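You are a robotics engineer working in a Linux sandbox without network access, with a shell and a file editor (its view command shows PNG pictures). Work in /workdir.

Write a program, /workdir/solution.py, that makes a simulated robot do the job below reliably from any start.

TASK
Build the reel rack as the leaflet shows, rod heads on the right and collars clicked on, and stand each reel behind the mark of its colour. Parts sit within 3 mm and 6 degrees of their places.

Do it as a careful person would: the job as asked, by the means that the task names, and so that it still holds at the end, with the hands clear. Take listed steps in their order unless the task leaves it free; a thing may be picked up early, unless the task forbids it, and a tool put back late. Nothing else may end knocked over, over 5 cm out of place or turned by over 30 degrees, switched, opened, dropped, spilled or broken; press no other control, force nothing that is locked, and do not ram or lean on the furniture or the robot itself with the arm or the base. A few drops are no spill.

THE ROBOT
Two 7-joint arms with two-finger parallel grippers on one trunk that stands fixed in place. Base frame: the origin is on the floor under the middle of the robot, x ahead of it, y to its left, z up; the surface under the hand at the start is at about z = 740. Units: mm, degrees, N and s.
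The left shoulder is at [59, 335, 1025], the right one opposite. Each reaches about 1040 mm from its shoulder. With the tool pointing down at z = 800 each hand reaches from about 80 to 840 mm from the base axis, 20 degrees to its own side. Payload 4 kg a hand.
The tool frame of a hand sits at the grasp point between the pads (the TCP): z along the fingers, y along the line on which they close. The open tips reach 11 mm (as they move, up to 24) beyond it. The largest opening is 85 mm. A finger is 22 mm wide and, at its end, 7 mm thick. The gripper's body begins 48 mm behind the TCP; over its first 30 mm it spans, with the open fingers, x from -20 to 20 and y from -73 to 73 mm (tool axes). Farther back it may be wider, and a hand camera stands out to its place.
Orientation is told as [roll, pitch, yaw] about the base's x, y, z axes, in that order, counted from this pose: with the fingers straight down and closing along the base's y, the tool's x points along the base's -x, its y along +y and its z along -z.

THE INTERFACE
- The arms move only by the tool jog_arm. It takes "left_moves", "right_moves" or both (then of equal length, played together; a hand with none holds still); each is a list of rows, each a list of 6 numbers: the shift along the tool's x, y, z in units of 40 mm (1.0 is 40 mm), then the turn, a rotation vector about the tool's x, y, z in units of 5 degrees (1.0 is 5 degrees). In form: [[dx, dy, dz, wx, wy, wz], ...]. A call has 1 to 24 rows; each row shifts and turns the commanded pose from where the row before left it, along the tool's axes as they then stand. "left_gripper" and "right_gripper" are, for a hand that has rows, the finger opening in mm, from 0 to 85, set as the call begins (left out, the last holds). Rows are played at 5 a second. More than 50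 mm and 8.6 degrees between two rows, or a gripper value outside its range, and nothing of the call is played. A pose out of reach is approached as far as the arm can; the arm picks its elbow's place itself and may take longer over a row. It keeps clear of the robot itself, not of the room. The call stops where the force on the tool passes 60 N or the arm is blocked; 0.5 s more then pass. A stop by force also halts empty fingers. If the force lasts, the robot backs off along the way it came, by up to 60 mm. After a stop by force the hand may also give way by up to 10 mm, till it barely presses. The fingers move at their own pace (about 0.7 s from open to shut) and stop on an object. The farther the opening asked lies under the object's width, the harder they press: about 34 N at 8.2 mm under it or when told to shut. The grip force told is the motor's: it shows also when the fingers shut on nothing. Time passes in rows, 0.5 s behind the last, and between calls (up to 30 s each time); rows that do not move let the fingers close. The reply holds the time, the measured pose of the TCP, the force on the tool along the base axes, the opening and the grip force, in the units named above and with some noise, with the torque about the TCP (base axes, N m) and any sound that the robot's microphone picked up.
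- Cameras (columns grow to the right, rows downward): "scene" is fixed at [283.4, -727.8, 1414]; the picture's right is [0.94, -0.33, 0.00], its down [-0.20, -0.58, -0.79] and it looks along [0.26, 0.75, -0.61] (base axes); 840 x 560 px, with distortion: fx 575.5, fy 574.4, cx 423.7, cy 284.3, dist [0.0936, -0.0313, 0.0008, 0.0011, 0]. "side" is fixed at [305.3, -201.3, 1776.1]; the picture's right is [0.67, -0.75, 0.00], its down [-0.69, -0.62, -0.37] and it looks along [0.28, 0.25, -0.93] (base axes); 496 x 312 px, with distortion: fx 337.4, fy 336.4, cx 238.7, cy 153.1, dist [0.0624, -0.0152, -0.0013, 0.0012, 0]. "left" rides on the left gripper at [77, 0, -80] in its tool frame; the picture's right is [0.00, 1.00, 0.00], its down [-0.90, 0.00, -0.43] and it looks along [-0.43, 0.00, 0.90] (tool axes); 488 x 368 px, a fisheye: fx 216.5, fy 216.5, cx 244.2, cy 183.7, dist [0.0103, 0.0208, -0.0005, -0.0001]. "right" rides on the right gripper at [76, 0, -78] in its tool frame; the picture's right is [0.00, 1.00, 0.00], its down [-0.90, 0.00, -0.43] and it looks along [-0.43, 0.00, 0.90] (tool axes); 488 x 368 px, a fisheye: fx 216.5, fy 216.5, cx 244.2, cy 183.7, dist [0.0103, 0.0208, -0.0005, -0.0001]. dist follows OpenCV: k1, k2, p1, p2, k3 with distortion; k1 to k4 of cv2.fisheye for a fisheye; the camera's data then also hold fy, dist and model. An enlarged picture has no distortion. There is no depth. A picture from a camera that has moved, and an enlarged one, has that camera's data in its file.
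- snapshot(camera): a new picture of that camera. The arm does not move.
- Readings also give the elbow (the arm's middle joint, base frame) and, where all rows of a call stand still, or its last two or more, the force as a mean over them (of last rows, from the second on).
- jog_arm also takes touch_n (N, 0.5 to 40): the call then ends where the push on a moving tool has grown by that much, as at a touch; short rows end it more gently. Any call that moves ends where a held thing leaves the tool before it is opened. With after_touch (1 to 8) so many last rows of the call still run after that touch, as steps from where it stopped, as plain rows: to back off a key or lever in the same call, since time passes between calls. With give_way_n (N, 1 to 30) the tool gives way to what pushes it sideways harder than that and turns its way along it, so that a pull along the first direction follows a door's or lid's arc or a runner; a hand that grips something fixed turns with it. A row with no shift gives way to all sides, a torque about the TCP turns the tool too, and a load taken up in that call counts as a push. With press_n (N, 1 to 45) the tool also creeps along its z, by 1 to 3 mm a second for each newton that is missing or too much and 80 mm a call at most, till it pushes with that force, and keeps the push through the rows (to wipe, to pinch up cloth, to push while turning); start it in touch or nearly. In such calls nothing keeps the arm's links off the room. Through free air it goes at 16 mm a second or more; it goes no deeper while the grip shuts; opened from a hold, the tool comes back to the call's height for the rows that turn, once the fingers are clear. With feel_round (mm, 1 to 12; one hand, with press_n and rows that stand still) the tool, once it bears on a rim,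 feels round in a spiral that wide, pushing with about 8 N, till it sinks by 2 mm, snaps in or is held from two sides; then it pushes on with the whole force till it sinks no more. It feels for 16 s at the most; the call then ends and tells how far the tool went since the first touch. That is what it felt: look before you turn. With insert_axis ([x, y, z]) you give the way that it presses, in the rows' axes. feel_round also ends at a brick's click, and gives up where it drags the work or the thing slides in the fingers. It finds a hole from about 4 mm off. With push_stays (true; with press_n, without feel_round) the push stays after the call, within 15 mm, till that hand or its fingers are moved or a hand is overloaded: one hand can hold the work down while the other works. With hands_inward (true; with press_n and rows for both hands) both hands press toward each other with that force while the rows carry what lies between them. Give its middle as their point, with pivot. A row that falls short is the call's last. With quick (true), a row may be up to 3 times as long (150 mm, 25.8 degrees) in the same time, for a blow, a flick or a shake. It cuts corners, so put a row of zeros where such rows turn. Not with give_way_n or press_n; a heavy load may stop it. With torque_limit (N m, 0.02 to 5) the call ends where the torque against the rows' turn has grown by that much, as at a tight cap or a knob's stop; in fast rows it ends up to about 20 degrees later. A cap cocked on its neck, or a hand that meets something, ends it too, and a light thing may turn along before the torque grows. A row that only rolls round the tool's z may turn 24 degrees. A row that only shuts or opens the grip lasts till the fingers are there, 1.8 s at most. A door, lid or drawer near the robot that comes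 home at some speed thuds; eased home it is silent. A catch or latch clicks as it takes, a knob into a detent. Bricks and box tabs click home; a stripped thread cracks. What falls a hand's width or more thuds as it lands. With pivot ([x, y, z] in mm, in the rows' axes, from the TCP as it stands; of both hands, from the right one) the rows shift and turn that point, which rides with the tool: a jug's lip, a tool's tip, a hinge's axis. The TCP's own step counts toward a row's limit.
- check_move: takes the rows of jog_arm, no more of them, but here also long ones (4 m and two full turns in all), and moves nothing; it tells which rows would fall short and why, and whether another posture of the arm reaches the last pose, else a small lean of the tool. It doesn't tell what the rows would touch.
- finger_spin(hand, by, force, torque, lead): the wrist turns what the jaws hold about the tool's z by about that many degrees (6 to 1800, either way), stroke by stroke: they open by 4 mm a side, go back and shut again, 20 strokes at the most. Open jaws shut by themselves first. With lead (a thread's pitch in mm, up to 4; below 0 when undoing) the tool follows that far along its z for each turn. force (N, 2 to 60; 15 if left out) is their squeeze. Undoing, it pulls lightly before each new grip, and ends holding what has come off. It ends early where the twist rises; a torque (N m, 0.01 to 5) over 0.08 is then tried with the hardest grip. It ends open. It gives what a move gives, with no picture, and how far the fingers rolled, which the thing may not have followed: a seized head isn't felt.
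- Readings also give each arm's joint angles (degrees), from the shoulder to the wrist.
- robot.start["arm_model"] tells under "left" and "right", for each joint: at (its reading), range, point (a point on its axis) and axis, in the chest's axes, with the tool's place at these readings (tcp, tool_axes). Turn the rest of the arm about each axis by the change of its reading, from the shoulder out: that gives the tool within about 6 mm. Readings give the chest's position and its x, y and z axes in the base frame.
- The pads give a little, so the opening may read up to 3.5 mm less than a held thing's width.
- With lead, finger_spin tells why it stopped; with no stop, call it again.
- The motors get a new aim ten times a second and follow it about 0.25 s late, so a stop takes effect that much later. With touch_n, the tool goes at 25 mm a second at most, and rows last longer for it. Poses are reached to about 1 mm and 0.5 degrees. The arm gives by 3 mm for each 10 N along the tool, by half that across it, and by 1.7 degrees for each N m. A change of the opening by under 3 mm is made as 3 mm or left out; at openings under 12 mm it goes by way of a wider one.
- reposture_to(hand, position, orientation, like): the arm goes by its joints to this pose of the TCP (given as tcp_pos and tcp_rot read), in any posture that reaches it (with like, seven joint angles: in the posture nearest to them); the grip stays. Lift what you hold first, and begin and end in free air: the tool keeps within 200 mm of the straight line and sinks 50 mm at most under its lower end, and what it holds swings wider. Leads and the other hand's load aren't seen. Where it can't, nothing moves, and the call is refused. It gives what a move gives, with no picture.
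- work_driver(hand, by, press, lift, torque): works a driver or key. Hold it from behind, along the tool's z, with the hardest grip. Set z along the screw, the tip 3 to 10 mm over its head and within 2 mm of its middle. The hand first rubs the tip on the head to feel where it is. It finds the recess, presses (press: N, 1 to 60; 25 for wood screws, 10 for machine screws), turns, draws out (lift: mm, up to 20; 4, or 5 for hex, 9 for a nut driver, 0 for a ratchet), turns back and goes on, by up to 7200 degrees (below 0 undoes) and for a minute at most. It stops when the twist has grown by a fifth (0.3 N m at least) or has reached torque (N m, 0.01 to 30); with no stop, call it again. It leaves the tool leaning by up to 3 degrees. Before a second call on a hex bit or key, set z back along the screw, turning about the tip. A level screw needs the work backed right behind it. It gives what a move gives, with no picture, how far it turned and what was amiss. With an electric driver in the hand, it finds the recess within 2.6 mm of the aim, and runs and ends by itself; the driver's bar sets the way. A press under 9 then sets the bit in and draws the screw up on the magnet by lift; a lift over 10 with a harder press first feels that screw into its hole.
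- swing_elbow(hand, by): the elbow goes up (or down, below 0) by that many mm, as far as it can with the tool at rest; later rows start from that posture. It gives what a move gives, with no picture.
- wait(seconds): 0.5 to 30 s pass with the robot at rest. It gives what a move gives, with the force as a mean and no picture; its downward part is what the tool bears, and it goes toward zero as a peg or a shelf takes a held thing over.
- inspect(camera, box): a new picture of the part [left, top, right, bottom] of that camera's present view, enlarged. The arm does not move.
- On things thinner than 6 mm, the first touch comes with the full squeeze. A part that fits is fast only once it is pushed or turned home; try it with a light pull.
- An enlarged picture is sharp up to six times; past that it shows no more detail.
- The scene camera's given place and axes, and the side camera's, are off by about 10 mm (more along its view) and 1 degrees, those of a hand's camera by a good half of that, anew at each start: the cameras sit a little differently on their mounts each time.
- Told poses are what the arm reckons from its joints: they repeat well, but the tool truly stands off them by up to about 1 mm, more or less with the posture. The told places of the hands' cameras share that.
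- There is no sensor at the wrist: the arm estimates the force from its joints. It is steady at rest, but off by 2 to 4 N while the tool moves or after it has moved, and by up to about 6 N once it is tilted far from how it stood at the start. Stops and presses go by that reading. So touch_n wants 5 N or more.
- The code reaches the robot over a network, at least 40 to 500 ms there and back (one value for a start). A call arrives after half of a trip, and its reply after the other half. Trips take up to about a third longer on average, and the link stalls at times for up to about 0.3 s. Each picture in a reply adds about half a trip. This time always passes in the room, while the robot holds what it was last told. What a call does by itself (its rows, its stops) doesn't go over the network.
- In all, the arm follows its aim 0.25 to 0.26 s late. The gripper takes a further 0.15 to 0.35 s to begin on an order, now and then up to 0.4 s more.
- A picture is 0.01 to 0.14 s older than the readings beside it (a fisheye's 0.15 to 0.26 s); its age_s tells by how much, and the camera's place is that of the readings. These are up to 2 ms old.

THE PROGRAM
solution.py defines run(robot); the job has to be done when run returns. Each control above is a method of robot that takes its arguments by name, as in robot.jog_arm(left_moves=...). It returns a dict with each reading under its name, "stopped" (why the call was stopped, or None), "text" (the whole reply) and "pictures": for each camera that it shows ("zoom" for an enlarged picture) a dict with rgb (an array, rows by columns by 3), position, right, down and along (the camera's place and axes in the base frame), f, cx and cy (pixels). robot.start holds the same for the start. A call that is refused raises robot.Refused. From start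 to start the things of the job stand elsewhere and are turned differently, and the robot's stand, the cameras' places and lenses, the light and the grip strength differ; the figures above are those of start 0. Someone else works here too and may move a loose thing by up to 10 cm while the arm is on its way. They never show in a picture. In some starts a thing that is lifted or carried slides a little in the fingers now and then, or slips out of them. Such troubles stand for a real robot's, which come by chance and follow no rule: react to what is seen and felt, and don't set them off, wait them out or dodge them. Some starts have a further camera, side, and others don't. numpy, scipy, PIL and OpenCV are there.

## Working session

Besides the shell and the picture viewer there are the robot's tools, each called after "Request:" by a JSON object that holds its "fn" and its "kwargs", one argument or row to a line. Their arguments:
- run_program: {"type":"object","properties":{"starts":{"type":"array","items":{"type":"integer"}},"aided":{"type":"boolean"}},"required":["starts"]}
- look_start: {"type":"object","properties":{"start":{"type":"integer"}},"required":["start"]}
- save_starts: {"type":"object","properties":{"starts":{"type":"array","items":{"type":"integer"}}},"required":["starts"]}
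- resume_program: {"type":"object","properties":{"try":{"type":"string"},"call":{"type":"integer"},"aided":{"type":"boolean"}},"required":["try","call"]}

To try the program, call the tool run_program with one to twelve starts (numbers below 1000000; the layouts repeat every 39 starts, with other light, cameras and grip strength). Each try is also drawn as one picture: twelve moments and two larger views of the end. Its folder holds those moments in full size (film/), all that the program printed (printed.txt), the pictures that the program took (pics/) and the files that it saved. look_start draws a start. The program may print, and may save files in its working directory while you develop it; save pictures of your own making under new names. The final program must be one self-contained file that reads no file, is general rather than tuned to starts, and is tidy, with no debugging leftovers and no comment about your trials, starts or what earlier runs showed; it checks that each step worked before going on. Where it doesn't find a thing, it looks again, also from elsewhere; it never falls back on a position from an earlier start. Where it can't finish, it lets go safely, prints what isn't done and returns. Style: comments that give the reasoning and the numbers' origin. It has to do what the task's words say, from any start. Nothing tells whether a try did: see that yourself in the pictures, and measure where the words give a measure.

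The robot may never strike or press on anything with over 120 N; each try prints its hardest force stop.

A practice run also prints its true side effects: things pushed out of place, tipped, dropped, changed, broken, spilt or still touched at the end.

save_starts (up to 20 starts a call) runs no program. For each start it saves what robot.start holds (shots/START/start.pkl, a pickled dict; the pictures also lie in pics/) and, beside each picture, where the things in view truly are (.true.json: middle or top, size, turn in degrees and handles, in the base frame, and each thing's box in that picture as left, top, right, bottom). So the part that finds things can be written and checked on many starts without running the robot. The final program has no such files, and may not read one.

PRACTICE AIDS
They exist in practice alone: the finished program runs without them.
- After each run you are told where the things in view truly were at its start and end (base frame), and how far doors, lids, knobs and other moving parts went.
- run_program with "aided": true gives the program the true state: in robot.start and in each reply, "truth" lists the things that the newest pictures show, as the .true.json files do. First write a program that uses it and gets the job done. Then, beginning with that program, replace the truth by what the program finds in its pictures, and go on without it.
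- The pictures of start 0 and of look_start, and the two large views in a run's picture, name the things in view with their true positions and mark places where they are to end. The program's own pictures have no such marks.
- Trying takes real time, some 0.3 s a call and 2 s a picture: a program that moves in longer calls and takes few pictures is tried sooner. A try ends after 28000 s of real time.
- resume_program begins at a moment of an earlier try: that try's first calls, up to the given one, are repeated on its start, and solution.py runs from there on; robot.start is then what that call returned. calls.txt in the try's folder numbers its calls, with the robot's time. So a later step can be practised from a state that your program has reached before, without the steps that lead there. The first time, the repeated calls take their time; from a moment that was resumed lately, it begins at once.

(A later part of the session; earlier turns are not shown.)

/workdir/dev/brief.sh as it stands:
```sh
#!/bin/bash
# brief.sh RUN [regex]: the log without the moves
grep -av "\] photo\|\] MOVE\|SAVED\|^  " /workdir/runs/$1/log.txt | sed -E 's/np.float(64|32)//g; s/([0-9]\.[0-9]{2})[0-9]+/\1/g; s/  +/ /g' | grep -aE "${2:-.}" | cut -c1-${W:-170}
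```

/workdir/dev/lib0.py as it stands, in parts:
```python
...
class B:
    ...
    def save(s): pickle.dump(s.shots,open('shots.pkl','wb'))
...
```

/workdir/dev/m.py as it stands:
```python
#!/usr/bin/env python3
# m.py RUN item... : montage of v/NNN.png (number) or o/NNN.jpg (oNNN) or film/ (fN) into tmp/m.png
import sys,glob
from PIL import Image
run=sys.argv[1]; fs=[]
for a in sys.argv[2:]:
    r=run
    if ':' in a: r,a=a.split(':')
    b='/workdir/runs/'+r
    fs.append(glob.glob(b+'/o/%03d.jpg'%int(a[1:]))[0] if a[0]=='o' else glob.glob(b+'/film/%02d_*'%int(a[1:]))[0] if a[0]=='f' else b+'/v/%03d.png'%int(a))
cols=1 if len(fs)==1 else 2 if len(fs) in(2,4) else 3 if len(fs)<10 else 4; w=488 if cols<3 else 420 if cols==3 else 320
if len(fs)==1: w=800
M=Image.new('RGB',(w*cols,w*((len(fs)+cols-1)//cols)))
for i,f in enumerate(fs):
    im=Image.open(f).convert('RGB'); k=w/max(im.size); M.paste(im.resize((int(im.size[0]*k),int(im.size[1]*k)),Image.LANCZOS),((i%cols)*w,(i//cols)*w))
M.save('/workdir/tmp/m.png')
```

```bash
cd /workdir; W=220 dev/brief.sh 013_start0; echo; W=220 dev/brief.sh 013_start2 'SETBACK|TEXT|=====|survey|Error'
```

```text
[20 41s] offset left [ 0.36 -0.14 0.01]
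[20 41s] offset right [-0.33 0.2 0.01]
[20 41s] survey [('green', 709.0, 161.0, 0.93), ('red', 704.0, 211.0, 0.96), ('blue', 694.0, 313.0, 0.7), ('yellow', 699.0, 261.0, 0.87), ('rod', 540.0, -314.0, 0.85), ('rod', 583.0, -290.0, 0.83), ('divider', 400.0, 211
[22 64s] find_again base merit 1.0 [460.84 -58.32 764.63] yaw 34.61 true ([461.0, -59.0, 763.0], 34.0, 0)
[24 67s] second look base 1.00
[27 74s] SETBACK stopped in row 3 (left hand): the held thing left the tool; the commanded pose is now the measured one
[37 92s] survey [('green', 709.0, 161.0, 0.9), ('red', 705.0, 211.0, 0.9), ('blue', 694.0, 313.0, 0.68), ('yellow', 700.0, 261.0, 0.85), ('rod', 583.0, -290.0, 0.83), ('rod', 539.0, -312.0, 0.83), ('divider', 401.0, 211.
[40 119s] find_again base merit 1.0 [461.52 -57.49 764.48] yaw 34.53 true ([462.0, -58.0, 763.0], 34.0, 0)
[42 121s] second look base 1.00
[51 139s] find_again base merit 1.0 [401.83 -99.14 764.34] yaw -90.14 true ([402.0, -100.0, 763.0], -90.0, 0)
[51 139s] ===== divider 1
[54 147s] find_again divider merit 1.0 [545.81 101.04 770.84] yaw 111.61 true ([546.0, 101.0, 771.0], -68.0, 0)
[56 150s] second look divider 1.00
[62 163s] line_up divider 1 [0.96 0.95 0.94 0.96] slide [ 0.03 -0.66 -0.54 -0.68 -0.04 0.26] rack [ 0.2 0.04 0.37 -0.06 0.01 -0.01]
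[67 171s] short 0.57 side [ 0.36 -0.22 -0.57 0.01 0.23 -0.2 ]
[68 174s] pushed 0.57
[74 181s] confirm divider 1 [1. 1. 0.66 0.87] [-0.51 0.53 0.35 0.06 0.46 0.38] rack [ 0.04 0.02 0.29 -0.01 0.02 0.01]
[74 181s] true ([419.0, -27.0, 781.0], -90.0, 0) rack ([402.0, -100.0, 763.0], -90.0, 0)
[74 181s] ===== divider 2
[76 184s] find_again divider merit 1.0 [395.74 125.57 770.92] yaw 110.34 true ([396.0, 125.0, 771.0], -70.0, 0)
[78 186s] second look divider 1.00
[85 199s] line_up divider 2 [1. 1. 0.88 0.91] slide [-1.07 -0.42 -2. -0.42 0.37 0.27] rack [-0.15 -0.17 -0.01 -0.05 0.05 -0.03]
[90 208s] short 0.80 side [-0.49 -0.03 -0.8 -0.07 0.32 -0.3 ]
[91 211s] pushed 0.80
[97 218s] confirm divider 2 [1. 0.99 0.93 0.84] [-0.04 0.05 -0.91 0.04 -0.09 0.55] rack [ 0.1 0.45 0.05 -0.03 0.03 0.01]
[97 218s] true ([419.0, -63.0, 781.0], -90.0, 0) rack ([402.0, -100.0, 763.0], -90.0, 0)
[97 218s] ===== divider 3
[99 221s] find_again divider merit 1.0 [534.37 210.46 770.9 ] yaw 63.63 true ([535.0, 210.0, 771.0], -117.0, 0)
[101 224s] second look divider 1.00
[105 233s] TEXT heard: thud
[105 233s] SETBACK stopped in row 10 (left hand): the held thing left the tool; the commanded pose is now the measured one
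[113 248s] Traceback (most recent call last):
AttributeError: 'Body' object has no attribute 'kind'

[20 42s] survey [('green', 693.0, 131.0, 0.9), ('red', 683.0, 180.0, 0.96), ('blue', 663.0, 278.0, 0.87), ('yellow', 673.0, 229.0, 0.98), ('rod', 655.0, -316.0, 0.88), ('rod', 610.0, -295.0, 0.82), ('divider', 426.0, 120
[35 97s] ===== divider 1
[59 145s] ===== divider 2
[82 188s] ===== divider 3
[105 231s] ===== divider 4
[129 275s] ===== divider 5
[153 318s] ===== back rod
[181 388s] ===== front rod
[208 458s] ===== back collar
[242 533s] TEXT heard: snap
[249 544s] ===== front collar
[284 613s] TEXT heard: snap
[291 622s] ===== tape guide
[315 668s] ===== green reel
[337 710s] ===== red reel
[360 753s] ===== blue reel
[383 798s] ===== yellow reel
[391 818s] TEXT heard: thud
[391 818s] SETBACK stopped in row 18 (left hand): the held thing left the tool; the commanded pose is now the measured one
AttributeError: 'Body' object has no attribute 'kind'
```

```bash
cd /workdir; W=240 dev/brief.sh 013_start4 | tail -60; echo; W=240 dev/brief.sh 013_start6 | tail -32
```

```text
[107 217s] second look divider 0.86
[115 236s] line_up divider 4 [1. 0.92 0.67 1. ] slide [-0.33 -0.13 -0.8 0.09 0.42 0.32] rack [-0.34 0.31 0.12 -0.04 0.06 -0.04]
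[120 244s] short -0.27 side [-0.37 0.14 0.28 0.03 0.07 0.08]
[121 247s] pushed -0.27
[127 254s] confirm divider 4 [0.99 0.88 0.98 0.81] [ 0.62 -0.13 -0.94 0.11 -0.1 0.1 ] rack [ 0.1 0.03 0.03 -0.01 0.03 0.02]
[127 254s] true ([419.0, -138.0, 781.0], -90.0, 0) rack ([403.0, -101.0, 763.0], -90.0, 0)
[127 254s] ===== divider 5
[129 259s] find_again divider merit 0.99 [556.56 433.66 770.89] yaw 89.76 true ([557.0, 432.0, 771.0], -90.0, 0)
[131 262s] second look divider 0.83
[139 279s] line_up divider 5 [1. 0.89 0.9 0.91] slide [ 0.26 -0.06 -0.89 0.54 0.35 0.38] rack [-0. -0.01 0.06 -0.05 0.05 -0.01]
[144 287s] short 6.39 side [ 0.43 0.2 -6.4 0.09 0.22 0.14]
[144 287s] SETBACK the divider 5 did not go in
[149 294s] line_up divider 5 [1. 0.84 0.71 0.85] slide [ 0.9 -0.12 0.57 2.3 0.61 0.53] rack [ 0.08 0.25 0.27 -0.05 0.05 0.01]
[154 302s] short 6.03 side [ 0.1 1.07 -6. -0.26 0.49 -0.19]
[154 302s] SETBACK the divider 5 did not go in
[159 309s] line_up divider 5 [1. 0.86 0.88 0.91] slide [ 0.41 -0.03 -1.61 -0.24 0.13 0.18] rack [-0.03 -0.35 0.18 -0.05 0.07 0.01]
[164 318s] short 0.81 side [ 0.57 0.5 -0.82 -0.11 0.19 -0.14]
[165 321s] pushed 0.71
[171 327s] confirm divider 5 [1. 0.89 0.77 0.89] [ 0.01 0.95 -0.05 0.84 1.24 0.15] rack [-0.05 0.1 0.15 -0.04 0.08 -0.02]
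[171 327s] true ([420.0, -175.0, 781.0], -90.0, 0) rack ([403.0, -101.0, 763.0], -90.0, 0)
[171 327s] ===== back rod
[174 336s] find_again rod merit 0.74 [ 645.93 -107.67 757.97] yaw 124.86 true ([646.0, -108.0, 758.0], 33.0, 90)
[186 367s] line_up back rod [1. 0. 0.99 0. 0.53 0.79 0.7 0.5 ] slide [ 1.96 0.06 0.99 0.01 -0.46 -0.26] rack [ 0.5 -0.28 -0.04 -0.01 0. -0.05]
[194 391s] short 2.06 side [ 2.05 0.31 1.54 0.1 0.16 -0.35]
[194 391s] pushed 2.06
[199 398s] confirm back rod [0.92 0.96] [-0.59 -0.33 0.53 0.12 0.22 0.08] rack [-1.92 0.9 -0.23 0. 0.05 0.48]
[199 398s] true ([454.0, -102.0, 773.0], 0.0, 90) rack ([404.0, -100.0, 763.0], -90.0, 0)
[199 398s] ===== front rod
[201 400s] find_again rod merit 0.70 [ 606.08 -135.31 758.02] yaw 124.12 true ([605.0, -137.0, 758.0], 33.0, 90)
[212 426s] line_up front rod [1. 0. 1. 0. 0.76 0.69 0.87 0.69] slide [ 2.02 0.5 0.4 0.04 -0.1 -0.04] rack [ 1.6 0.24 -0.03 -0.01 0.01 0.07]
[220 450s] short -1.93 side [-1.94 0.02 0.15 -0. 0.01 0.13]
[220 450s] pushed -1.93
[225 456s] confirm front rod [0.93 0.97] [-0.56 0.1 0.15 0.09 0.48 0.13] rack [-4.98 1.24 0.07 -0.04 0.05 -0.12]
[225 456s] true ([387.0, -99.0, 773.0], -180.0, 90) rack ([405.0, -96.0, 763.0], -90.0, 0)
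[225 456s] ===== back collar
[227 462s] seam [(0.00), (0.11)]
[227 462s] find_again collar merit 1.0 [751.81 -15.84 748.83] yaw -107.14 true ([752.0, -16.0, 749.0], 56.0, 90)
[229 465s] seam [(0.00), (0.10)]
[229 465s] find_again collar merit 1.0 [752.21 -15.18 748.85] yaw -107.55 true ([752.0, -16.0, 749.0], 56.0, 90)
[231 468s] second look collar 1.00
[240 486s] seam [(0.00), (0.09)]
[240 486s] find_again collar merit 1.0 [489.13 98.73 747.99] yaw -91.01 true ([489.0, 99.0, 749.0], 73.0, 90)
[242 489s] second look collar 1.00
[248 498s] line_up back collar [0.08 0.95 0.97 0. ] slide [-0.8 -1.18 -0.7 -0.41 0.61 -0.08] rack [ 0.53 -0.34 0.3 -0. 0.07 -0.02]
[253 508s] short 0.55 side [ 0.56 -0.63 0.45 -0.1 0.15 -0.05]
[254 510s] squeeze 12 [-2.7 19.7 2.6] [ -0.3 -20. 0.2] False ['stopped', 'text', 't', 'chest position', 'chest axes', 'truth', 'pictures']
[255 512s] TEXT heard: snap
[255 512s] squeeze 16 [-4. 23.8 4.1] [ -1.2 -26.3 1. ] True ['stopped', 'text', 't', 'chest position', 'chest axes', 'heard', 'truth', 'pictures']
[256 514s] pushed -0.54
[262 522s] confirm back collar [0.9 1. ] [-0.41 0.32 -1.66 -0.2 -0.01 -0.02] rack [-0.3 -0.82 -0.12 -0. -0.04 0.05]
[262 522s] true ([455.0, 7.0, 773.0], 171.0, 90) rack ([405.0, -96.0, 763.0], -90.0, 0)
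[262 522s] ===== front collar
[264 525s] seam [(0.00), (0.10)]
[264 525s] find_again collar merit 1.0 [730.53 142.63 748.86] yaw -80.87 true ([730.0, 142.0, 749.0], 83.0, 90)
[266 528s] seam [(0.00), (0.07)]
[266 528s] find_again collar merit 1.0 [730.82 141.57 748.04] yaw -80.88 true ([730.0, 142.0, 749.0], 83.0, 90)
[268 530s] second look collar 0.00
[268 530s] SETBACK the collar has moved
[281 557s] Traceback (most recent call last):
AttributeError: 'Body' object has no attribute 'kind'

[341 665s] TEXT stops so far: 1
[341 665s] squeeze 20 [-1.1 32.8 2.9] [ -0.2 -38. 5.9] False ['stopped', 'text', 't', 'chest position', 'chest axes', 'stops so far', 'truth', 'pictures']
[342 670s] TEXT stops so far: 1
[342 670s] squeeze 24 [ 0. 34.2 1.5] [ 3.2 -31.9 6. ] False ['stopped', 'text', 't', 'chest position', 'chest axes', 'stops so far', 'truth', 'pictures']
[343 673s] TEXT stops so far: 1
[343 673s] squeeze 28 [ 1. 35.4 0.2] [ 2.9 -30.5 6. ] False ['stopped', 'text', 't', 'chest position', 'chest axes', 'stops so far', 'truth', 'pictures']
[344 674s] TEXT stops so far: 2
[344 674s] SETBACK stopped in row 1 (left hand): the arm was blocked (arm near the other arm); the commanded pose is now the measured one
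[345 676s] TEXT stops so far: 2
[346 678s] TEXT stops so far: 2
[347 680s] TEXT stops so far: 2
[349 682s] TEXT stops so far: 2
[350 682s] line_up front collar [0.17 0.94 0.9 0. ] slide [ 0.19 0.34 -0.08 -0.54 1.34 -0.08] rack [-1.12 0.28 -0.19 -0.02 0.05 -0.07]
[351 684s] TEXT stops so far: 2
[352 685s] TEXT stops so far: 2
[353 686s] TEXT stops so far: 2
[354 688s] TEXT stops so far: 2
[355 691s] TEXT stops so far: 2
[356 693s] TEXT stops so far: 2
[356 693s] short 2.42 side [ 2.39 0.23 0.44 0.13 0.53 -0.01]
[357 696s] TEXT stops so far: 2
[357 696s] squeeze 12 [-1.3 25.6 5.4] [ 3.5 -21.5 1.8] False ['stopped', 'text', 't', 'chest position', 'chest axes', 'stops so far', 'truth', 'pictures']
[358 697s] TEXT stops so far: 2
[358 697s] squeeze 16 [-2.8 31.6 7.5] [ 3.5 -28.2 3.1] False ['stopped', 'text', 't', 'chest position', 'chest axes', 'stops so far', 'truth', 'pictures']
[359 699s] TEXT stops so far: 2
[359 699s] squeeze 20 [-1.7 33.9 7.2] [ 4.2 -34.2 3.5] False ['stopped', 'text', 't', 'chest position', 'chest axes', 'stops so far', 'truth', 'pictures']
[360 701s] TEXT stops so far: 2
[360 701s] squeeze 24 [-0.5 34.8 6.2] [ 3.8 -32.3 3. ] False ['stopped', 'text', 't', 'chest position', 'chest axes', 'stops so far', 'truth', 'pictures']
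[361 702s] TEXT stops so far: 3
[361 702s] SETBACK stopped in row 2 (left hand): the arm was blocked (arm near the other arm); the commanded pose is now the measured one
[361 702s] Traceback (most recent call last):
<run_path>.Setback: too many setbacks
```

```bash
cd /workdir; sed -n '/===== back rod/,$p' runs/013_start6/log.txt | grep -av "stops so far$" | grep -av "TEXT stops" | sed -E 's/np.float(64|32)//g; s/([0-9]\.[0-9]{2})[0-9]+/\1/g; s/  +/ /g' | cut -c1-330 | grep -aE "SETBACK|line_up|short|pushed|confirm|true|=====|click_on|push_home|back_rod|TEXT" | head -70
```

```text
[151 279s] ===== back rod
[153 282s] find_again rod merit 0.75 [ 538.1 -370.23 757.99] yaw 80.20 true ([538.0, -370.0, 758.0], -12.0, 90)
[157 291s] MOVE line_up/travel moves=11 r [452.1, -418.9, 791.9] [0.2, 0.0, 89.8] F[0.6, -0.3, -0.7] g18.0/40 q[9, 38, 32, 115, -32, 37, -46] 
[161 298s] photo left line_up/look/_photo2 f=1579
[165 307s] photo left line_up/look/_photo2 f=1820
[165 307s] line_up back rod [1. 0. 0.99 0. 0.45 0.63 0.53 0. ] slide [ 1.07 1.14 -5.5 -0.02 1.97 0.53] rack [ 0.22 1.97 -0.14 0.01 0.02 0.1 ]
[166 310s] MOVE line_up/settle moves=2 r [455.7, -418.8, 786.0] [-0.1, -2.1, 90.7] F[0.4, -1.0, -0.3] g18.0/40 q[6, 38, 29, 114, -34, 37, -43] 
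[167 311s] MOVE line_up/settle moves=2 r [455.7, -418.9, 786.1] [-0.1, -2.1, 90.7] F[0.2, -0.9, -0.3] g18.0/40 q[6, 38, 29, 114, -34, 37, -43] 
[168 312s] MOVE line_up/settle moves=2 r [456.1, -418.4, 785.7] [0.0, -1.7, 90.6] F[0.7, -0.9, 0.3] g18.0/40 q[7, 38, 30, 114, -34, 37, -44] 
[169 313s] MOVE line_up/settle moves=2 r [456.2, -418.3, 785.9] [0.0, -1.7, 90.7] F[0.6, -1.3, 0.1] g18.0/40 q[7, 38, 30, 114, -34, 37, -44] 
[173 322s] photo left line_up/look/_photo2 f=1570
[177 331s] photo left line_up/look/_photo2 f=1820
[177 331s] line_up back rod [1. 0. 1. 0. 0.44 0.7 0.98 0.25] slide [ 1.1 0.22 -2.86 0.03 1.45 -0.06] rack [-0.28 -0.92 -0.07 -0.01 0.01 -0.09]
[178 333s] MOVE line_up/settle moves=2 r [453.2, -418.9, 788.6] [0.0, -1.5, 89.8] F[1.7, -0.9, 0.3] g17.6/40 q[7, 38, 30, 115, -34, 37, -44] 
[179 334s] MOVE line_up/settle moves=2 r [453.2, -419.0, 788.5] [0.0, -1.5, 89.7] F[1.6, -0.8, 0.1] g17.6/39 q[7, 38, 30, 115, -34, 37, -44] 
[180 335s] MOVE line_up/settle moves=2 r [453.9, -418.1, 788.4] [0.0, -1.4, 90.3] F[1.1, -0.7, 0.0] g17.6/40 q[7, 38, 30, 114, -34, 37, -44] 
[181 336s] MOVE line_up/settle moves=2 r [453.3, -419.1, 789.1] [0.0, -1.4, 90.2] F[0.9, -0.5, 0.1] g17.6/40 q[7, 38, 30, 115, -33, 37, -44] 
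[182 341s] MOVE push_home/park moves=14 l [403.5, 428.7, 1020.1] [0.0, -0.2, -68.2] F[0.9, 0.4, -0.6] g85.3/0 q[22, 10, 46, 103, -8, 70, -86] 
[183 346s] MOVE fill/push_home touch_n=12.0 moves=24 r [453.7, -322.2, 788.9] [0.0, -1.3, 89.8] F[0.7, -0.5, -0.8] g18.0/40 q[22, 37, 31, 117, -35, 35, -57] 
[184 352s] MOVE fill/push_home touch_n=12.0 moves=24 r [453.9, -226.9, 789.9] [0.1, -1.3, 89.8] F[-0.3, -1.7, 2.0] g18.0/39 q[35, 38, 32, 114, -35, 37, -71] 
[185 354s] MOVE fill/push_home touch_n=12.0 moves=7 r [453.9, -206.2, 790.2] [0.1, -1.1, 89.7] F[-0.9, -7.9, 4.9] g18.0/40 q[39, 39, 32, 113, -35, 38, -74] 
[185 354s] short 0.63 side [ 0.59 -0.42 -1.53 -0.09 0.37 0.24]
[185 354s] pushed 0.63
[189 360s] MOVE confirm/set_grip moves=1 gripper=85.0 r [453.5, -205.5, 894.0] [-0.1, -1.4, 89.8] F[0.7, -0.8, 0.4] g85.3/0 q[45, 28, 40, 108, -24, 53, -84] 
[190 360s] photo right confirm/look/_photo2 f=710
[190 360s] confirm back rod [0.91 1. ] [-0.52 -0.18 0.58 0.06 0.14 -0.24] rack [-0.86 -0.57 -0.28 -0.01 -0. 0.26]
[190 360s] true ([454.0, -102.0, 773.0], -180.0, 90) rack ([403.0, -100.0, 763.0], -90.0, 0)
[190 360s] ===== front rod
[192 363s] find_again rod merit 0.81 [ 586.86 -378.8 758. ] yaw 80.41 true ([588.0, -379.0, 758.0], -11.0, 90)
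[196 372s] MOVE line_up/travel moves=14 r [386.0, -418.9, 791.1] [0.1, 0.2, 90.2] F[1.7, -0.3, -0.2] g18.0/40 q[7, 32, 30, 127, -34, 29, -40] 
[200 383s] photo left line_up/look/_photo2 f=1508
[204 393s] photo left line_up/look/_photo2 f=1820
[204 393s] line_up front rod [1. 0. 1. 0. 0.39 0.33 0.52 0.33] slide [ 0.58 0.97 -6.43 -0.01 1.68 -0.19] rack [ 0.39 1.79 -0.08 -0.01 0.02 0.09]
[205 395s] MOVE line_up/settle moves=2 r [389.2, -418.6, 785.1] [-0.1, -1.7, 90.2] F[1.0, 0.0, 0.3] g18.0/40 q[4, 33, 28, 126, -36, 29, -37] 
[206 396s] MOVE line_up/settle moves=2 r [389.1, -418.7, 785.2] [-0.1, -1.6, 90.2] F[1.3, 0.0, 0.2] g18.0/40 q[4, 33, 28, 126, -36, 29, -37] 
[207 398s] MOVE line_up/settle moves=2 r [390.0, -419.4, 784.9] [-0.1, -1.6, 90.2] F[1.5, 0.0, 0.3] g18.0/40 q[4, 34, 28, 126, -36, 29, -37] 
[208 399s] MOVE line_up/settle moves=2 r [389.3, -418.8, 784.5] [0.0, -1.6, 90.2] F[1.6, -0.4, 0.4] g18.0/40 q[4, 34, 28, 126, -36, 29, -37] 
[212 407s] photo left line_up/look/_photo2 f=1553
[216 417s] photo left line_up/look/_photo2 f=1774
[216 417s] line_up front rod [1. 0. 1. 0. 0.65 0.25 0.75 0.79] slide [ 2.92 0.21 1.35 0.04 -0.3 -0.05] rack [ 0.06 -1.05 -0.01 -0.02 0.01 -0.05]
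[217 419s] MOVE line_up/settle moves=2 r [387.5, -416.1, 792.9] [0.3, -0.1, 90.2] F[2.2, -0.4, 0.1] g18.0/40 q[8, 32, 31, 126, -34, 30, -41] 
[218 420s] MOVE line_up/settle moves=2 r [387.4, -416.1, 792.6] [-0.2, 0.2, 90.2] F[1.9, -0.3, 0.4] g18.0/40 q[8, 32, 30, 127, -34, 28, -40] 
[222 429s] photo left line_up/look/_photo2 f=1522
[226 439s] photo left line_up/look/_photo2 f=1820
[226 439s] line_up front rod [1. 0. 1. 0. 0.61 0.33 0.47 0.33] slide [ 2.09 1.45 -4.61 0. 0.87 0.46] rack [-0.23 1.54 -0.09 -0. 0.02 0.12]
[227 441s] MOVE line_up/settle moves=2 r [390.8, -417.2, 787.1] [0.1, -0.7, 91.1] F[1.8, -0.3, -0.4] g17.6/40 q[6, 33, 29, 126, -35, 29, -38] 
[228 442s] MOVE line_up/settle moves=2 r [390.7, -417.4, 787.0] [-0.2, -1.0, 90.6] F[2.1, 0.2, 0.0] g17.6/40 q[5, 33, 28, 126, -35, 29, -38] 
[229 443s] MOVE line_up/settle moves=2 r [389.9, -416.8, 786.7] [-0.2, -0.9, 91.1] F[2.0, -0.2, 0.1] g17.6/40 q[5, 33, 28, 126, -35, 28, -38] 
[230 444s] MOVE line_up/settle moves=2 r [390.9, -416.3, 786.3] [0.3, -0.7, 90.7] F[1.1, -0.5, -0.5] g17.6/40 q[6, 34, 29, 126, -35, 29, -39] 
[231 448s] MOVE push_home/park moves=14 l [400.2, 430.1, 1021.5] [0.0, -0.2, -62.5] F[0.8, -1.1, -1.7] g85.3/0 q[40, 15, 71, 104, -15, 72, -82] 
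[232 450s] MOVE fill/push_home touch_n=12.0 moves=24 r [391.6, -398.2, 786.4] [0.2, -0.7, 90.7] F[0.4, -1.8, 0.1] g18.0/40 q[9, 33, 29, 127, -36, 29, -41] stopped in row 8 (right hand): the force on the tool changed by as much as was asked; the commanded pose now lies on the row's line, as far 
[232 450s] short 194.22 side [194.21 0.55 -2.49 -0.2 0.19 0.18]
[232 450s] SETBACK the front rod did not go in
[234 453s] MOVE line_up/travel moves=2 r [390.1, -417.0, 787.0] [0.0, -1.0, 91.2] F[0.9, -1.1, -0.5] g18.0/40 q[5, 33, 29, 126, -35, 29, -38] 
[238 463s] photo left line_up/look/_photo2 f=1559
[242 473s] photo left line_up/look/_photo2 f=1778
[242 473s] line_up front rod [0.52 0. 0.51 0. 0.63 0.67 0.85 0.88] slide [ 2.53 0.25 0.99 0.06 -0.22 -0.18] rack [ 0.05 -1.5 0. -0.01 0.01 -1.13]
[243 475s] MOVE line_up/settle moves=3 r [381.7, -415.1, 792.5] [-0.1, 0.1, 89.1] F[1.7, -1.2, 0.0] g18.0/40 q[8, 32, 31, 128, -35, 28, -41] 
[244 477s] MOVE line_up/settle moves=2 r [381.6, -415.3, 792.3] [-0.1, 0.1, 89.1] F[1.8, -1.1, 0.2] g18.0/40 q[8, 32, 31, 128, -35, 28, -40] 
[245 478s] MOVE line_up/settle moves=2 r [381.2, -416.2, 793.3] [-0.1, 0.1, 89.1] F[1.6, -1.1, -0.1] g18.0/40 q[8, 32, 31, 128, -34, 28, -40] 
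[246 479s] MOVE line_up/settle moves=2 r [382.0, -416.1, 791.6] [0.2, 0.7, 89.1] F[1.2, -1.3, 0.5] g18.0/40 q[9, 32, 31, 128, -34, 28, -41] 
[250 488s] photo left line_up/look/_photo2 f=1503
[254 497s] photo left line_up/look/_photo2 f=1820
[254 497s] line_up front rod [0.52 0. 0.47 0. 0.35 0.17 0.93 0.25] slide [ 2.91 0.26 -3.57 0.04 2.09 -0.19] rack [ 0.18 0.08 -0.01 -0. 0. 0.05]
[255 499s] MOVE line_up/settle moves=2 r [382.3, -416.1, 787.7] [0.1, -1.8, 89.1] F[0.8, -0.8, 0.1] g18.0/40 q[4, 33, 28, 127, -36, 29, -38] 
[256 501s] MOVE line_up/settle moves=2 r [382.5, -416.2, 788.7] [0.2, -2.4, 89.1] F[0.9, -0.3, -0.3] g18.0/40 q[4, 33, 28, 127, -36, 30, -37] 
[257 502s] MOVE line_up/settle moves=2 r [382.3, -416.2, 787.2] [-0.2, -2.0, 89.1] F[0.9, 0.2, -0.4] g18.0/40 q[4, 32, 28, 128, -37, 28, -37] 
[258 503s] MOVE line_up/settle moves=2 r [382.2, -416.3, 788.1] [-0.2, -2.0, 89.1] F[1.2, 0.0, -0.5] g18.0/40 q[4, 32, 28, 128, -37, 29, -37] 
[259 506s] MOVE push_home/park moves=14 l [399.8, 430.2, 1021.5] [-0.1, -0.1, -62.5] F[2.2, 0.7, -2.1] g85.3/0 q[46, 21, 84, 104, -22, 75, -74] 
[260 512s] MOVE fill/push_home touch_n=12.0 moves=24 r [383.7, -320.4, 789.5] [-0.1, -2.3, 89.3] F[0.7, -1.1, -0.7] g17.6/40 q[20, 31, 28, 130, -38, 27, -51] 
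```

```bash
cd /workdir; sed -n '/===== divider 5/,/===== back rod/p' runs/013_start4/log.txt | sed -E 's/np.float(64|32)//g; s/([0-9]\.[0-9]{2})[0-9]+/\1/g; s/  +/ /g' | cut -c1-250 | grep -aE "push_home|settle|recover"; cat runs/013_start6/printed.txt | tail -5; ls runs/013_start6 runs/013_start6/film
```

```text
[140 280s] MOVE line_up/settle moves=2 l [418.8, -173.9, 852.2] [0.5, -0.5, 179.7] F[1.7, -0.3, -0.8] g12.0/32 q[57, 51, 7, 62, -7, 67, -50] 
[141 282s] MOVE line_up/settle moves=2 l [418.8, -174.1, 852.7] [0.6, -0.4, -179.8] F[2.0, 0.2, -1.2] g12.0/32 q[57, 51, 7, 62, -7, 67, -50] 
[142 283s] MOVE line_up/settle moves=2 l [418.8, -174.0, 852.7] [0.6, -0.5, -179.8] F[1.9, 0.0, -0.9] g12.0/31 q[57, 51, 7, 62, -7, 67, -50] 
[143 284s] MOVE line_up/settle moves=2 l [419.5, -175.1, 852.4] [0.6, -0.5, 179.7] F[1.3, -0.4, -1.3] g12.0/32 q[57, 52, 7, 62, -7, 67, -50] 
[144 287s] MOVE fill/push_home touch_n=12.0 moves=11 l [419.4, -174.5, 820.7] [0.4, -0.2, 179.8] F[0.9, -0.1, -0.9] g12.0/32 q[58, 54, 7, 64, -7, 63, -50] stopped in row 11 (left hand): the force on the tool changed by as much as was asked; the comma
[145 290s] MOVE recover moves=8 l [419.2, -175.6, 853.0] [0.5, -0.1, 179.8] F[1.4, -1.0, -2.1] g12.0/32 q[58, 52, 7, 62, -7, 67, -50] 
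[150 296s] MOVE line_up/settle moves=2 l [418.5, -173.6, 854.2] [2.3, -0.7, -179.8] F[0.2, -1.4, -2.3] g12.0/32 q[56, 50, 6, 64, -8, 64, -49] 
[151 297s] MOVE line_up/settle moves=2 l [418.6, -173.7, 854.3] [2.3, -0.7, -179.9] F[0.1, -1.1, -2.2] g12.0/32 q[56, 50, 6, 64, -8, 64, -49] 
[152 298s] MOVE line_up/settle moves=2 l [418.4, -173.6, 853.3] [2.3, -0.7, -179.9] F[0.6, -1.3, -2.1] g12.0/32 q[56, 50, 6, 64, -8, 64, -49] 
[153 299s] MOVE line_up/settle moves=2 l [418.8, -174.6, 853.6] [2.3, -0.7, -179.9] F[0.2, -1.2, -1.4] g12.0/31 q[56, 50, 6, 64, -8, 65, -49] 
[154 302s] MOVE fill/push_home touch_n=12.0 moves=11 l [418.8, -174.8, 822.0] [2.5, -0.2, -179.7] F[1.0, -0.8, 0.7] g12.0/32 q[57, 52, 6, 66, -8, 60, -49] stopped in row 11 (left hand): the force on the tool changed by as much as was asked; the comma
[155 305s] MOVE recover moves=8 l [418.6, -174.5, 854.2] [2.4, -0.6, -179.8] F[0.7, -2.0, -1.8] g12.0/32 q[56, 50, 6, 64, -8, 64, -50] 
[160 311s] MOVE line_up/settle moves=2 l [419.0, -174.0, 851.6] [-0.4, -0.3, 179.9] F[1.5, -1.3, -0.9] g12.0/32 q[58, 52, 7, 61, -6, 68, -51] 
[161 312s] MOVE line_up/settle moves=2 l [418.5, -175.3, 851.6] [-0.4, -0.3, 179.4] F[1.5, -1.2, -0.5] g12.0/32 q[58, 52, 7, 61, -6, 68, -50] 
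[162 313s] MOVE line_up/settle moves=2 l [418.5, -174.8, 851.8] [-0.4, -0.3, 179.9] F[1.3, -1.1, -0.2] g12.0/32 q[58, 52, 7, 61, -6, 68, -51] 
[163 315s] MOVE line_up/settle moves=2 l [418.5, -174.8, 851.9] [-0.2, 0.2, 179.9] F[1.6, -1.0, -0.1] g12.0/31 q[58, 52, 7, 62, -6, 67, -51] 
[164 318s] MOVE fill/push_home touch_n=12.0 moves=11 l [419.2, -175.1, 814.5] [-0.2, 0.0, 179.9] F[1.5, -1.3, 2.8] g12.0/32 q[58, 54, 7, 64, -6, 63, -51] 
[165 321s] MOVE fill/push_home moves=12 l [419.2, -175.3, 814.4] [-0.2, -0.1, 179.9] F[0.9, -1.0, 3.1] g12.0/32 q[58, 54, 7, 63, -6, 63, -51] 
setback: stopped in row 2 (left hand): the arm was blocked (arm near the other arm); the commanded pose is now the measured one
setback: stopped in row 1 (left hand): the arm was blocked (arm near the other arm); the commanded pose is now the measured one
setback: stopped in row 2 (left hand): the arm was blocked (arm near the other arm); the commanded pose is now the measured one
FAIL 361 Setback('too many setbacks')
cpu 43
runs/013_start6:
calls.txt
film
film.png
log.txt
o
pics
printed.txt
solution.py
st
v

runs/013_start6/film:
00_0s.png
01_30s.png
02_84s.png
03_110s.png
04_138s.png
05_172s.png
06_227s.png
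07_288s.png
08_360s.png
09_450s.png
10_591s.png
11_702s.png
```

```bash
cd /workdir; sed -n '/^\[260 /,$p' runs/013_start6/log.txt | grep -av "TEXT stops" | sed -E 's/np.float(64|32)//g; s/([0-9]\.[0-9]{2})[0-9]+/\1/g; s/  +/ /g' | cut -c1-250 | grep -aE "SETBACK|line_up [bf]|short|pushed|confirm [bf]|true|=====|click_on|push_home|back_rod|TEXT|seam" | head -60; python3 dev/m.py 013_start6 o200 o204 o212 o216 o222 o226
```

```text
[260 512s] MOVE fill/push_home touch_n=12.0 moves=24 r [383.7, -320.4, 789.5] [-0.1, -2.3, 89.3] F[0.7, -1.1, -0.7] g17.6/40 q[20, 31, 28, 130, -38, 27, -51] 
[261 518s] MOVE fill/push_home touch_n=12.0 moves=24 r [384.7, -224.2, 791.0] [-0.1, -2.2, 89.3] F[1.8, -2.5, -0.6] g17.6/40 q[38, 32, 30, 127, -38, 29, -68] 
[262 520s] MOVE fill/push_home touch_n=12.0 moves=7 r [384.9, -199.9, 791.1] [-0.1, -2.2, 89.3] F[0.3, -1.6, 0.8] g17.6/40 q[42, 33, 30, 126, -38, 30, -72] 
[262 520s] short -3.18 side [-3.29 -0.23 -2.87 0.1 -0.1 -0.14]
[262 520s] pushed -3.18
[267 526s] confirm front rod [0.63 0.97] [ 2.11 -0.07 0.59 0. 0.42 0.04] rack [-2.39 -0.2 0.05 -0.01 -0. -0.07]
[267 526s] true ([386.0, -97.0, 773.0], -1.0, 90) rack ([404.0, -90.0, 763.0], -91.0, 0)
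[267 526s] ===== back collar
[269 530s] seam [(0.00), (0.10)]
[269 530s] find_again collar merit 1.0 [ 674.13 -116.89 748.85] yaw -56.44 true ([675.0, -116.0, 749.0], 107.0, 90)
[272 540s] seam [(0.00), (0.12)]
[272 540s] find_again collar merit 1.0 [ 673.89 -116.47 748.52] yaw -56.26 true ([675.0, -116.0, 749.0], 107.0, 90)
[284 565s] seam [(0.00), (0.12)]
[284 565s] find_again collar merit 1.0 [490.33 98.71 748.05] yaw -90.65 true ([490.0, 100.0, 749.0], 72.0, 90)
[292 577s] line_up back collar [0. 0.6 1. 0. ] slide [ 0.33 0.26 -0.27 0.59 0.9 -0.57] rack [-2.01 -0.21 -0.1 -0.01 0.01 -0. ]
[297 584s] MOVE back_rod/travel moves=5 gripper=0.0 r [451.0, -241.0, 789.9] [0.1, 0.3, 89.4] F[2.4, 0.3, 0.0] g0.0/32 q[33, 37, 29, 115, -30, 35, -74] 
[298 586s] MOVE push_home/back_rod touch_n=9.0 moves=9 r [451.7, -218.4, 790.0] [0.1, 0.3, 89.4] F[2.2, -0.7, -0.2] g0.0/33 q[37, 38, 30, 114, -30, 36, -78] 
[299 589s] MOVE fill/push_home touch_n=12.0 moves=8 l [455.1, 13.0, 790.1] [-0.2, -0.1, -91.2] F[-1.2, 8.6, 1.6] g19.4/40 q[69, 54, 54, 94, -50, 59, -88] 
[299 589s] short 3.73 side [ 3.73 -0.28 -0.19 0.21 0.81 -0.1 ]
[300 591s] MOVE click_on/move_both moves=9 moves=9 l [456.5, 11.6, 789.7] [-0.3, 0.6, -90.9] F[-1.3, 23.4, 4.6] g19.4/40 q[69, 54, 54, 93, -49, 59, -89] r [452.2, -216.0, 790.2] [0.3, 0.7, 88.7] F[1.9, -16.4, 1.7] g0.0/30 q[38, 38, 30, 113, -30, 37, 
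[301 593s] MOVE click_on/move_both moves=5 moves=5 l [456.8, 11.5, 789.6] [-0.4, 1.0, -90.8] F[-1.7, 29.7, 4.3] g19.4/40 q[69, 55, 54, 93, -49, 60, -90] r [452.0, -215.1, 790.2] [0.3, 1.0, 88.6] F[1.1, -21.4, 2.3] g0.0/30 q[38, 38, 31, 113, -30, 37, 
[301 593s] TEXT heard: snap
[302 595s] MOVE click_on/move_both moves=5 moves=5 l [456.7, 11.1, 789.5] [0.2, -0.2, -91.2] F[3.8, 4.6, 0.6] g19.4/40 q[69, 54, 53, 94, -50, 58, -88] r [451.4, -218.0, 790.3] [0.2, 0.0, 89.2] F[2.0, -0.1, -0.8] g0.0/32 q[36, 38, 30, 114, -31, 36, -7
[302 595s] pushed 1.85
[308 603s] confirm back collar [0.91 1. ] [ 0. 0.07 -1.77 -0.03 0.04 0.05] rack [-1.9 0.63 -0.13 -0.02 -0.03 -0.82]
[308 603s] true ([458.0, 8.0, 773.0], 178.0, 90) rack ([405.0, -92.0, 763.0], -92.0, 0)
[308 603s] ===== front collar
[310 605s] seam [(0.00), (0.09)]
[310 605s] find_again collar merit 1.0 [603.16 62.44 748.87] yaw -115.22 true ([603.0, 63.0, 749.0], 48.0, 90)
[312 608s] seam [(0.00), (0.08)]
[312 608s] find_again collar merit 1.0 [603.08 62.82 748.6 ] yaw -115.33 true ([603.0, 63.0, 749.0], 48.0, 90)
[320 620s] line_up front collar [0.25 0.94 0.86 0. ] slide [-0.28 0.29 -0.08 -0.34 1.34 -0.17] rack [-0.19 0.15 -0.08 -0.03 0.04 -0.1 ]
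[322 624s] MOVE back_rod/travel moves=6 gripper=0.0 r [381.3, -237.4, 790.3] [0.2, 0.1, 88.1] F[1.8, 0.8, 0.3] g0.0/30 q[36, 32, 27, 127, -31, 27, -76] 
[323 626s] MOVE push_home/back_rod touch_n=9.0 moves=9 r [382.6, -214.2, 790.2] [0.1, 0.1, 88.1] F[1.4, -0.7, 0.6] g0.0/30 q[40, 32, 28, 126, -31, 28, -80] 
[324 629s] MOVE fill/push_home touch_n=12.0 moves=8 l [389.2, 10.7, 792.5] [-0.1, 17.0, -91.7] F[-0.4, 10.1, 0.3] g20.2/40 q[84, 61, 61, 91, -39, 68, -104] 
[324 629s] short 3.44 side [ 3.24 -0.53 1.17 0.09 0.33 -0.02]
[325 632s] MOVE click_on/move_both moves=9 moves=9 l [389.2, 10.4, 792.7] [-0.2, 18.0, -91.4] F[-2.1, 28.2, 4.2] g20.2/40 q[84, 61, 61, 90, -39, 69, -105] r [382.5, -213.5, 790.6] [-0.1, 0.8, 87.7] F[1.9, -21.9, 3.4] g0.0/30 q[41, 33, 28, 126, -31, 2
[326 635s] MOVE click_on/move_both moves=5 moves=5 l [389.3, 10.3, 792.7] [-0.3, 18.4, -91.5] F[-2.6, 32.6, 6.7] g20.2/40 q[59, 48, 12, 88, 4, 59, -140] r [382.5, -213.4, 790.6] [-0.1, 1.1, 87.5] F[1.6, -31.0, 5.1] g0.0/30 q[42, 33, 29, 126, -31, 29,
[327 638s] MOVE click_on/move_both moves=5 moves=5 l [389.3, 10.2, 792.8] [-0.2, 19.3, -91.6] F[-1.9, 34.3, 6.4] g20.2/40 q[36, 52, -28, 86, 35, 68, -166] r [382.5, -213.3, 790.6] [0.0, 1.3, 87.3] F[1.7, -37.8, 6.1] g0.0/30 q[42, 33, 29, 126, -30, 29
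[328 639s] MOVE click_on/move_both moves=5 moves=5 l [389.4, 10.4, 792.9] [-0.2, 19.4, -91.6] F[1.1, 2.3, -0.5] g20.2/40 q[37, 52, -27, 86, 34, 68, -165] r [382.4, -213.7, 790.7] [0.0, 1.3, 87.2] F[2.0, -2.7, 0.8] g0.0/30 q[42, 33, 29, 126, -30, 29, 
[328 639s] SETBACK stopped in row 2 (left hand): the arm was blocked (arm near the other arm); the commanded pose is now the measured one
[334 650s] line_up front collar [0.25 0.94 0.88 0. ] slide [-0.46 1.24 -0.23 -0.48 1.16 -0.08] rack [ 0.05 -0.24 0.02 -0.03 0.03 0.02]
[336 653s] MOVE back_rod/travel moves=6 gripper=0.0 r [381.8, -237.4, 790.2] [0.1, -0.1, 88.3] F[0.0, -0.8, 0.1] g0.0/32 q[37, 32, 28, 127, -33, 28, -74] 
[337 656s] MOVE push_home/back_rod touch_n=9.0 moves=9 r [383.0, -215.1, 790.4] [0.1, -0.2, 88.3] F[1.0, -0.4, 0.4] g0.0/31 q[41, 33, 29, 126, -33, 29, -77] 
[338 658s] MOVE fill/push_home touch_n=12.0 moves=8 l [389.3, 10.3, 792.5] [-0.2, 17.5, -91.5] F[1.6, 7.0, -1.0] g20.2/41 q[38, 50, -24, 88, 31, 64, -163] 
[338 658s] short 2.92 side [ 2.76 0.82 0.98 0.24 0.67 -0.06]
[339 661s] MOVE click_on/move_both moves=9 moves=9 l [389.2, 10.0, 792.7] [-0.2, 18.6, -91.5] F[-0.8, 25.5, 4.6] g20.2/40 q[38, 50, -23, 87, 31, 65, -163] r [382.5, -213.4, 790.7] [0.0, 0.7, 87.6] F[1.4, -22.6, 3.3] g0.0/30 q[42, 33, 30, 126, -33, 29
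[340 662s] MOVE click_on/move_both moves=5 moves=5 l [389.2, 9.9, 792.7] [-0.3, 18.9, -91.4] F[-2.0, 31.4, 6.6] g20.2/39 q[39, 50, -23, 87, 31, 66, -163] r [382.5, -213.2, 790.8] [0.1, 1.1, 87.3] F[0.8, -31.7, 4.5] g0.0/30 q[43, 33, 31, 126, -32, 30,
[341 665s] MOVE click_on/move_both moves=5 moves=5 l [389.3, 9.8, 792.9] [-0.4, 19.8, -91.5] F[-1.1, 32.8, 2.9] g20.2/40 q[31, 55, -39, 86, 43, 73, -172] r [382.5, -213.1, 790.8] [0.2, 1.3, 87.2] F[-0.2, -38.0, 5.9] g0.0/30 q[43, 33, 31, 125, -32, 30
[342 670s] MOVE click_on/move_both moves=5 moves=5 l [389.3, 9.8, 792.9] [-0.5, 20.3, -91.4] F[0.0, 34.2, 1.5] g20.2/40 q[33, 54, -35, 85, 40, 72, -170] r [382.3, -213.0, 791.0] [0.3, 2.4, 87.4] F[3.2, -31.9, 6.0] g0.0/30 q[-10, 40, -45, 123, 50, 39,
[343 673s] MOVE click_on/move_both moves=5 moves=5 l [389.1, 9.7, 793.1] [-0.6, 20.9, -91.4] F[1.0, 35.4, 0.2] g20.2/40 q[35, 54, -31, 84, 37, 72, -168] r [382.1, -213.0, 791.0] [0.3, 3.3, 87.5] F[2.9, -30.5, 6.0] g0.0/30 q[-16, 47, -57, 122, 59, 49,
[344 674s] MOVE click_on/move_both moves=5 moves=5 l [389.3, 9.9, 793.3] [-0.6, 20.9, -91.4] F[0.0, 0.7, -2.6] g20.2/40 q[35, 54, -31, 84, 37, 72, -168] r [381.9, -213.4, 791.2] [0.3, 3.3, 87.5] F[1.4, -2.5, 0.4] g0.0/30 q[-16, 47, -57, 122, 59, 49, 
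[344 674s] SETBACK stopped in row 1 (left hand): the arm was blocked (arm near the other arm); the commanded pose is now the measured one
[350 682s] line_up front collar [0.17 0.94 0.9 0. ] slide [ 0.19 0.34 -0.08 -0.54 1.34 -0.08] rack [-1.12 0.28 -0.19 -0.02 0.05 -0.07]
[354 688s] MOVE back_rod/travel moves=6 gripper=0.0 r [381.0, -235.0, 790.0] [-0.1, -0.3, 88.6] F[1.7, -1.1, -0.4] g0.0/32 q[-16, 40, -46, 126, 52, 36, -159] 
[355 691s] MOVE push_home/back_rod touch_n=9.0 moves=9 r [382.6, -214.4, 789.9] [0.0, -0.2, 88.1] F[2.1, -1.1, -0.5] g0.0/32 q[-9, 38, -40, 124, 45, 33, -156] 
[356 693s] MOVE fill/push_home touch_n=12.0 moves=8 l [390.0, 10.3, 792.7] [-0.1, 17.2, -91.6] F[0.6, 7.2, 0.6] g20.2/39 q[38, 49, -22, 88, 30, 63, -162] 
[356 693s] short 2.42 side [ 2.39 0.23 0.44 0.13 0.53 -0.01]
[357 696s] MOVE click_on/move_both moves=8 moves=8 l [390.0, 10.1, 792.8] [-0.1, 18.1, -91.4] F[-1.3, 25.6, 5.4] g20.2/40 q[39, 50, -22, 87, 30, 64, -162] r [382.3, -213.7, 790.1] [0.1, 0.9, 87.5] F[3.5, -21.5, 1.8] g0.0/29 q[-7, 38, -39, 124, 45, 34
[358 697s] MOVE click_on/move_both moves=4 moves=4 l [390.0, 10.0, 792.8] [-0.1, 18.4, -91.4] F[-2.8, 31.6, 7.5] g20.2/39 q[39, 50, -22, 87, 30, 65, -162] r [382.3, -213.5, 790.2] [0.1, 1.4, 87.3] F[3.5, -28.2, 3.1] g0.0/30 q[-7, 38, -38, 124, 45, 34
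```

```bash
cd /workdir; ls runs/013_start6/o | tr '\n' ' '
```

```text
024.jpg 035.jpg 037.jpg 044.jpg 046.jpg 057.jpg 058.jpg 060.jpg 067.jpg 069.jpg 080.jpg 081.jpg 083.jpg 090.jpg 092.jpg 103.jpg 104.jpg 106.jpg 113.jpg 115.jpg 126.jpg 127.jpg 129.jpg 137.jpg 139.jpg 150.jpg 151.jpg 153.jpg 160.jpg 161.jpg 164.jpg 165.jpg 172.jpg 173.jpg 176.jpg 177.jpg 190.jpg 192.jpg 199.jpg 200.jpg 203.jpg 204.jpg 211.jpg 212.jpg 215.jpg 216.jpg 221.jpg 222.jpg 225.jpg 226.jpg 237.jpg 238.jpg 241.jpg 242.jpg 249.jpg 250.jpg 253.jpg 254.jpg 267.jpg 269.jpg 272.jpg 284.jpg 290.jpg 292.jpg 308.jpg 310.jpg 312.jpg 318.jpg 320.jpg 332.jpg 334.jpg 348.jpg 350.jpg 
```

```bash
cd /workdir; python3 dev/m.py 013_start6 o199 o200 o203 o204 o221 o225
```

```text
(no output)
```

View /workdir/tmp/m.png

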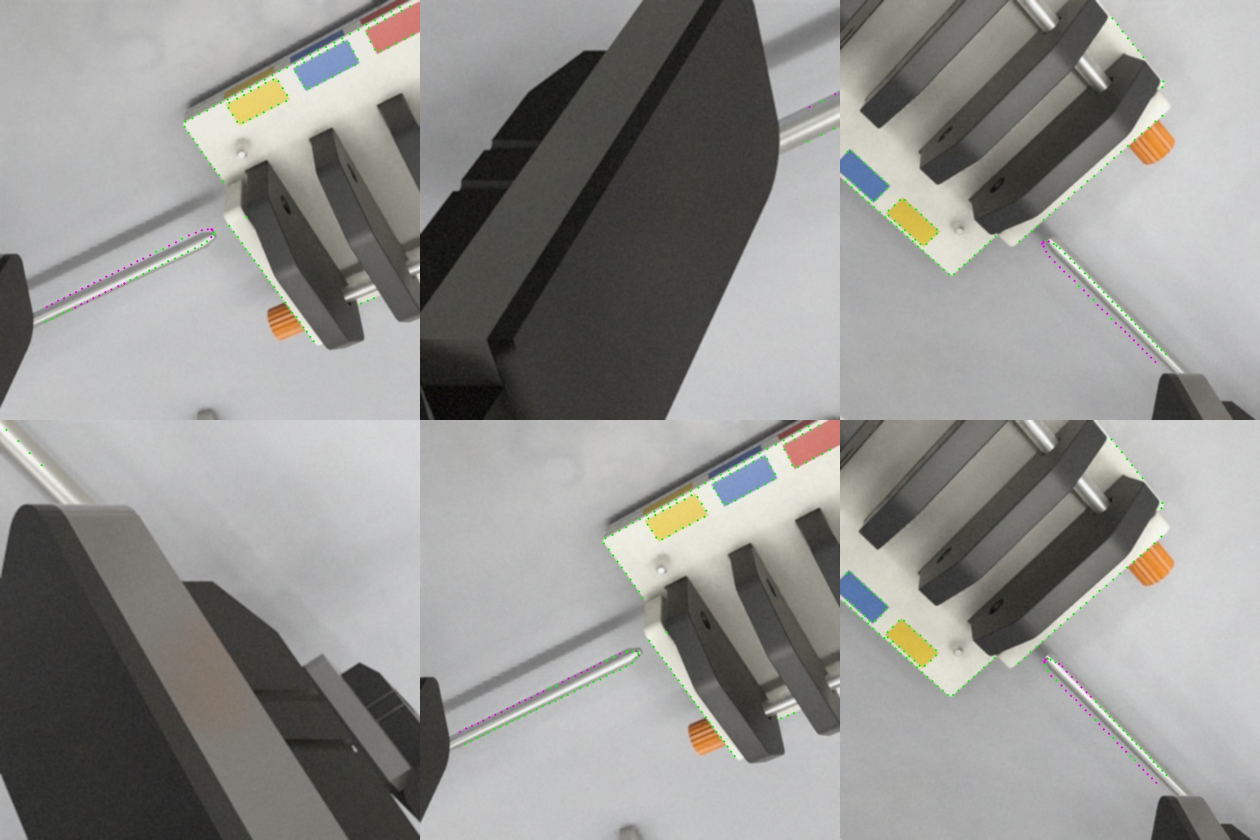

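```bash
cd /workdir; cat > tmp/a.py <<'E'
from PIL import Image
ims=[Image.open('runs/013_start6/v/203.png').crop((180,0,340,120)).resize((640,480),Image.BICUBIC),Image.open('runs/013_start6/v/203.png').crop((220,260,380,380)).resize((640,480),Image.BICUBIC),
Image.open('runs/013_start6/v/199.png').crop((340,280,488,391)).resize((640,480),Image.BICUBIC),Image.open('runs/013_start6/v/199.png').crop((120,240,280,360)).resize((640,480),Image.BICUBIC)]
M=Image.new('RGB',(1280,960))
for i,a in enumerate(ims): M.paste(a,(i%2*640,i//2*480))
M.save('tmp/m.png')
E
python3 tmp/a.py
```

```text
(no output)
```

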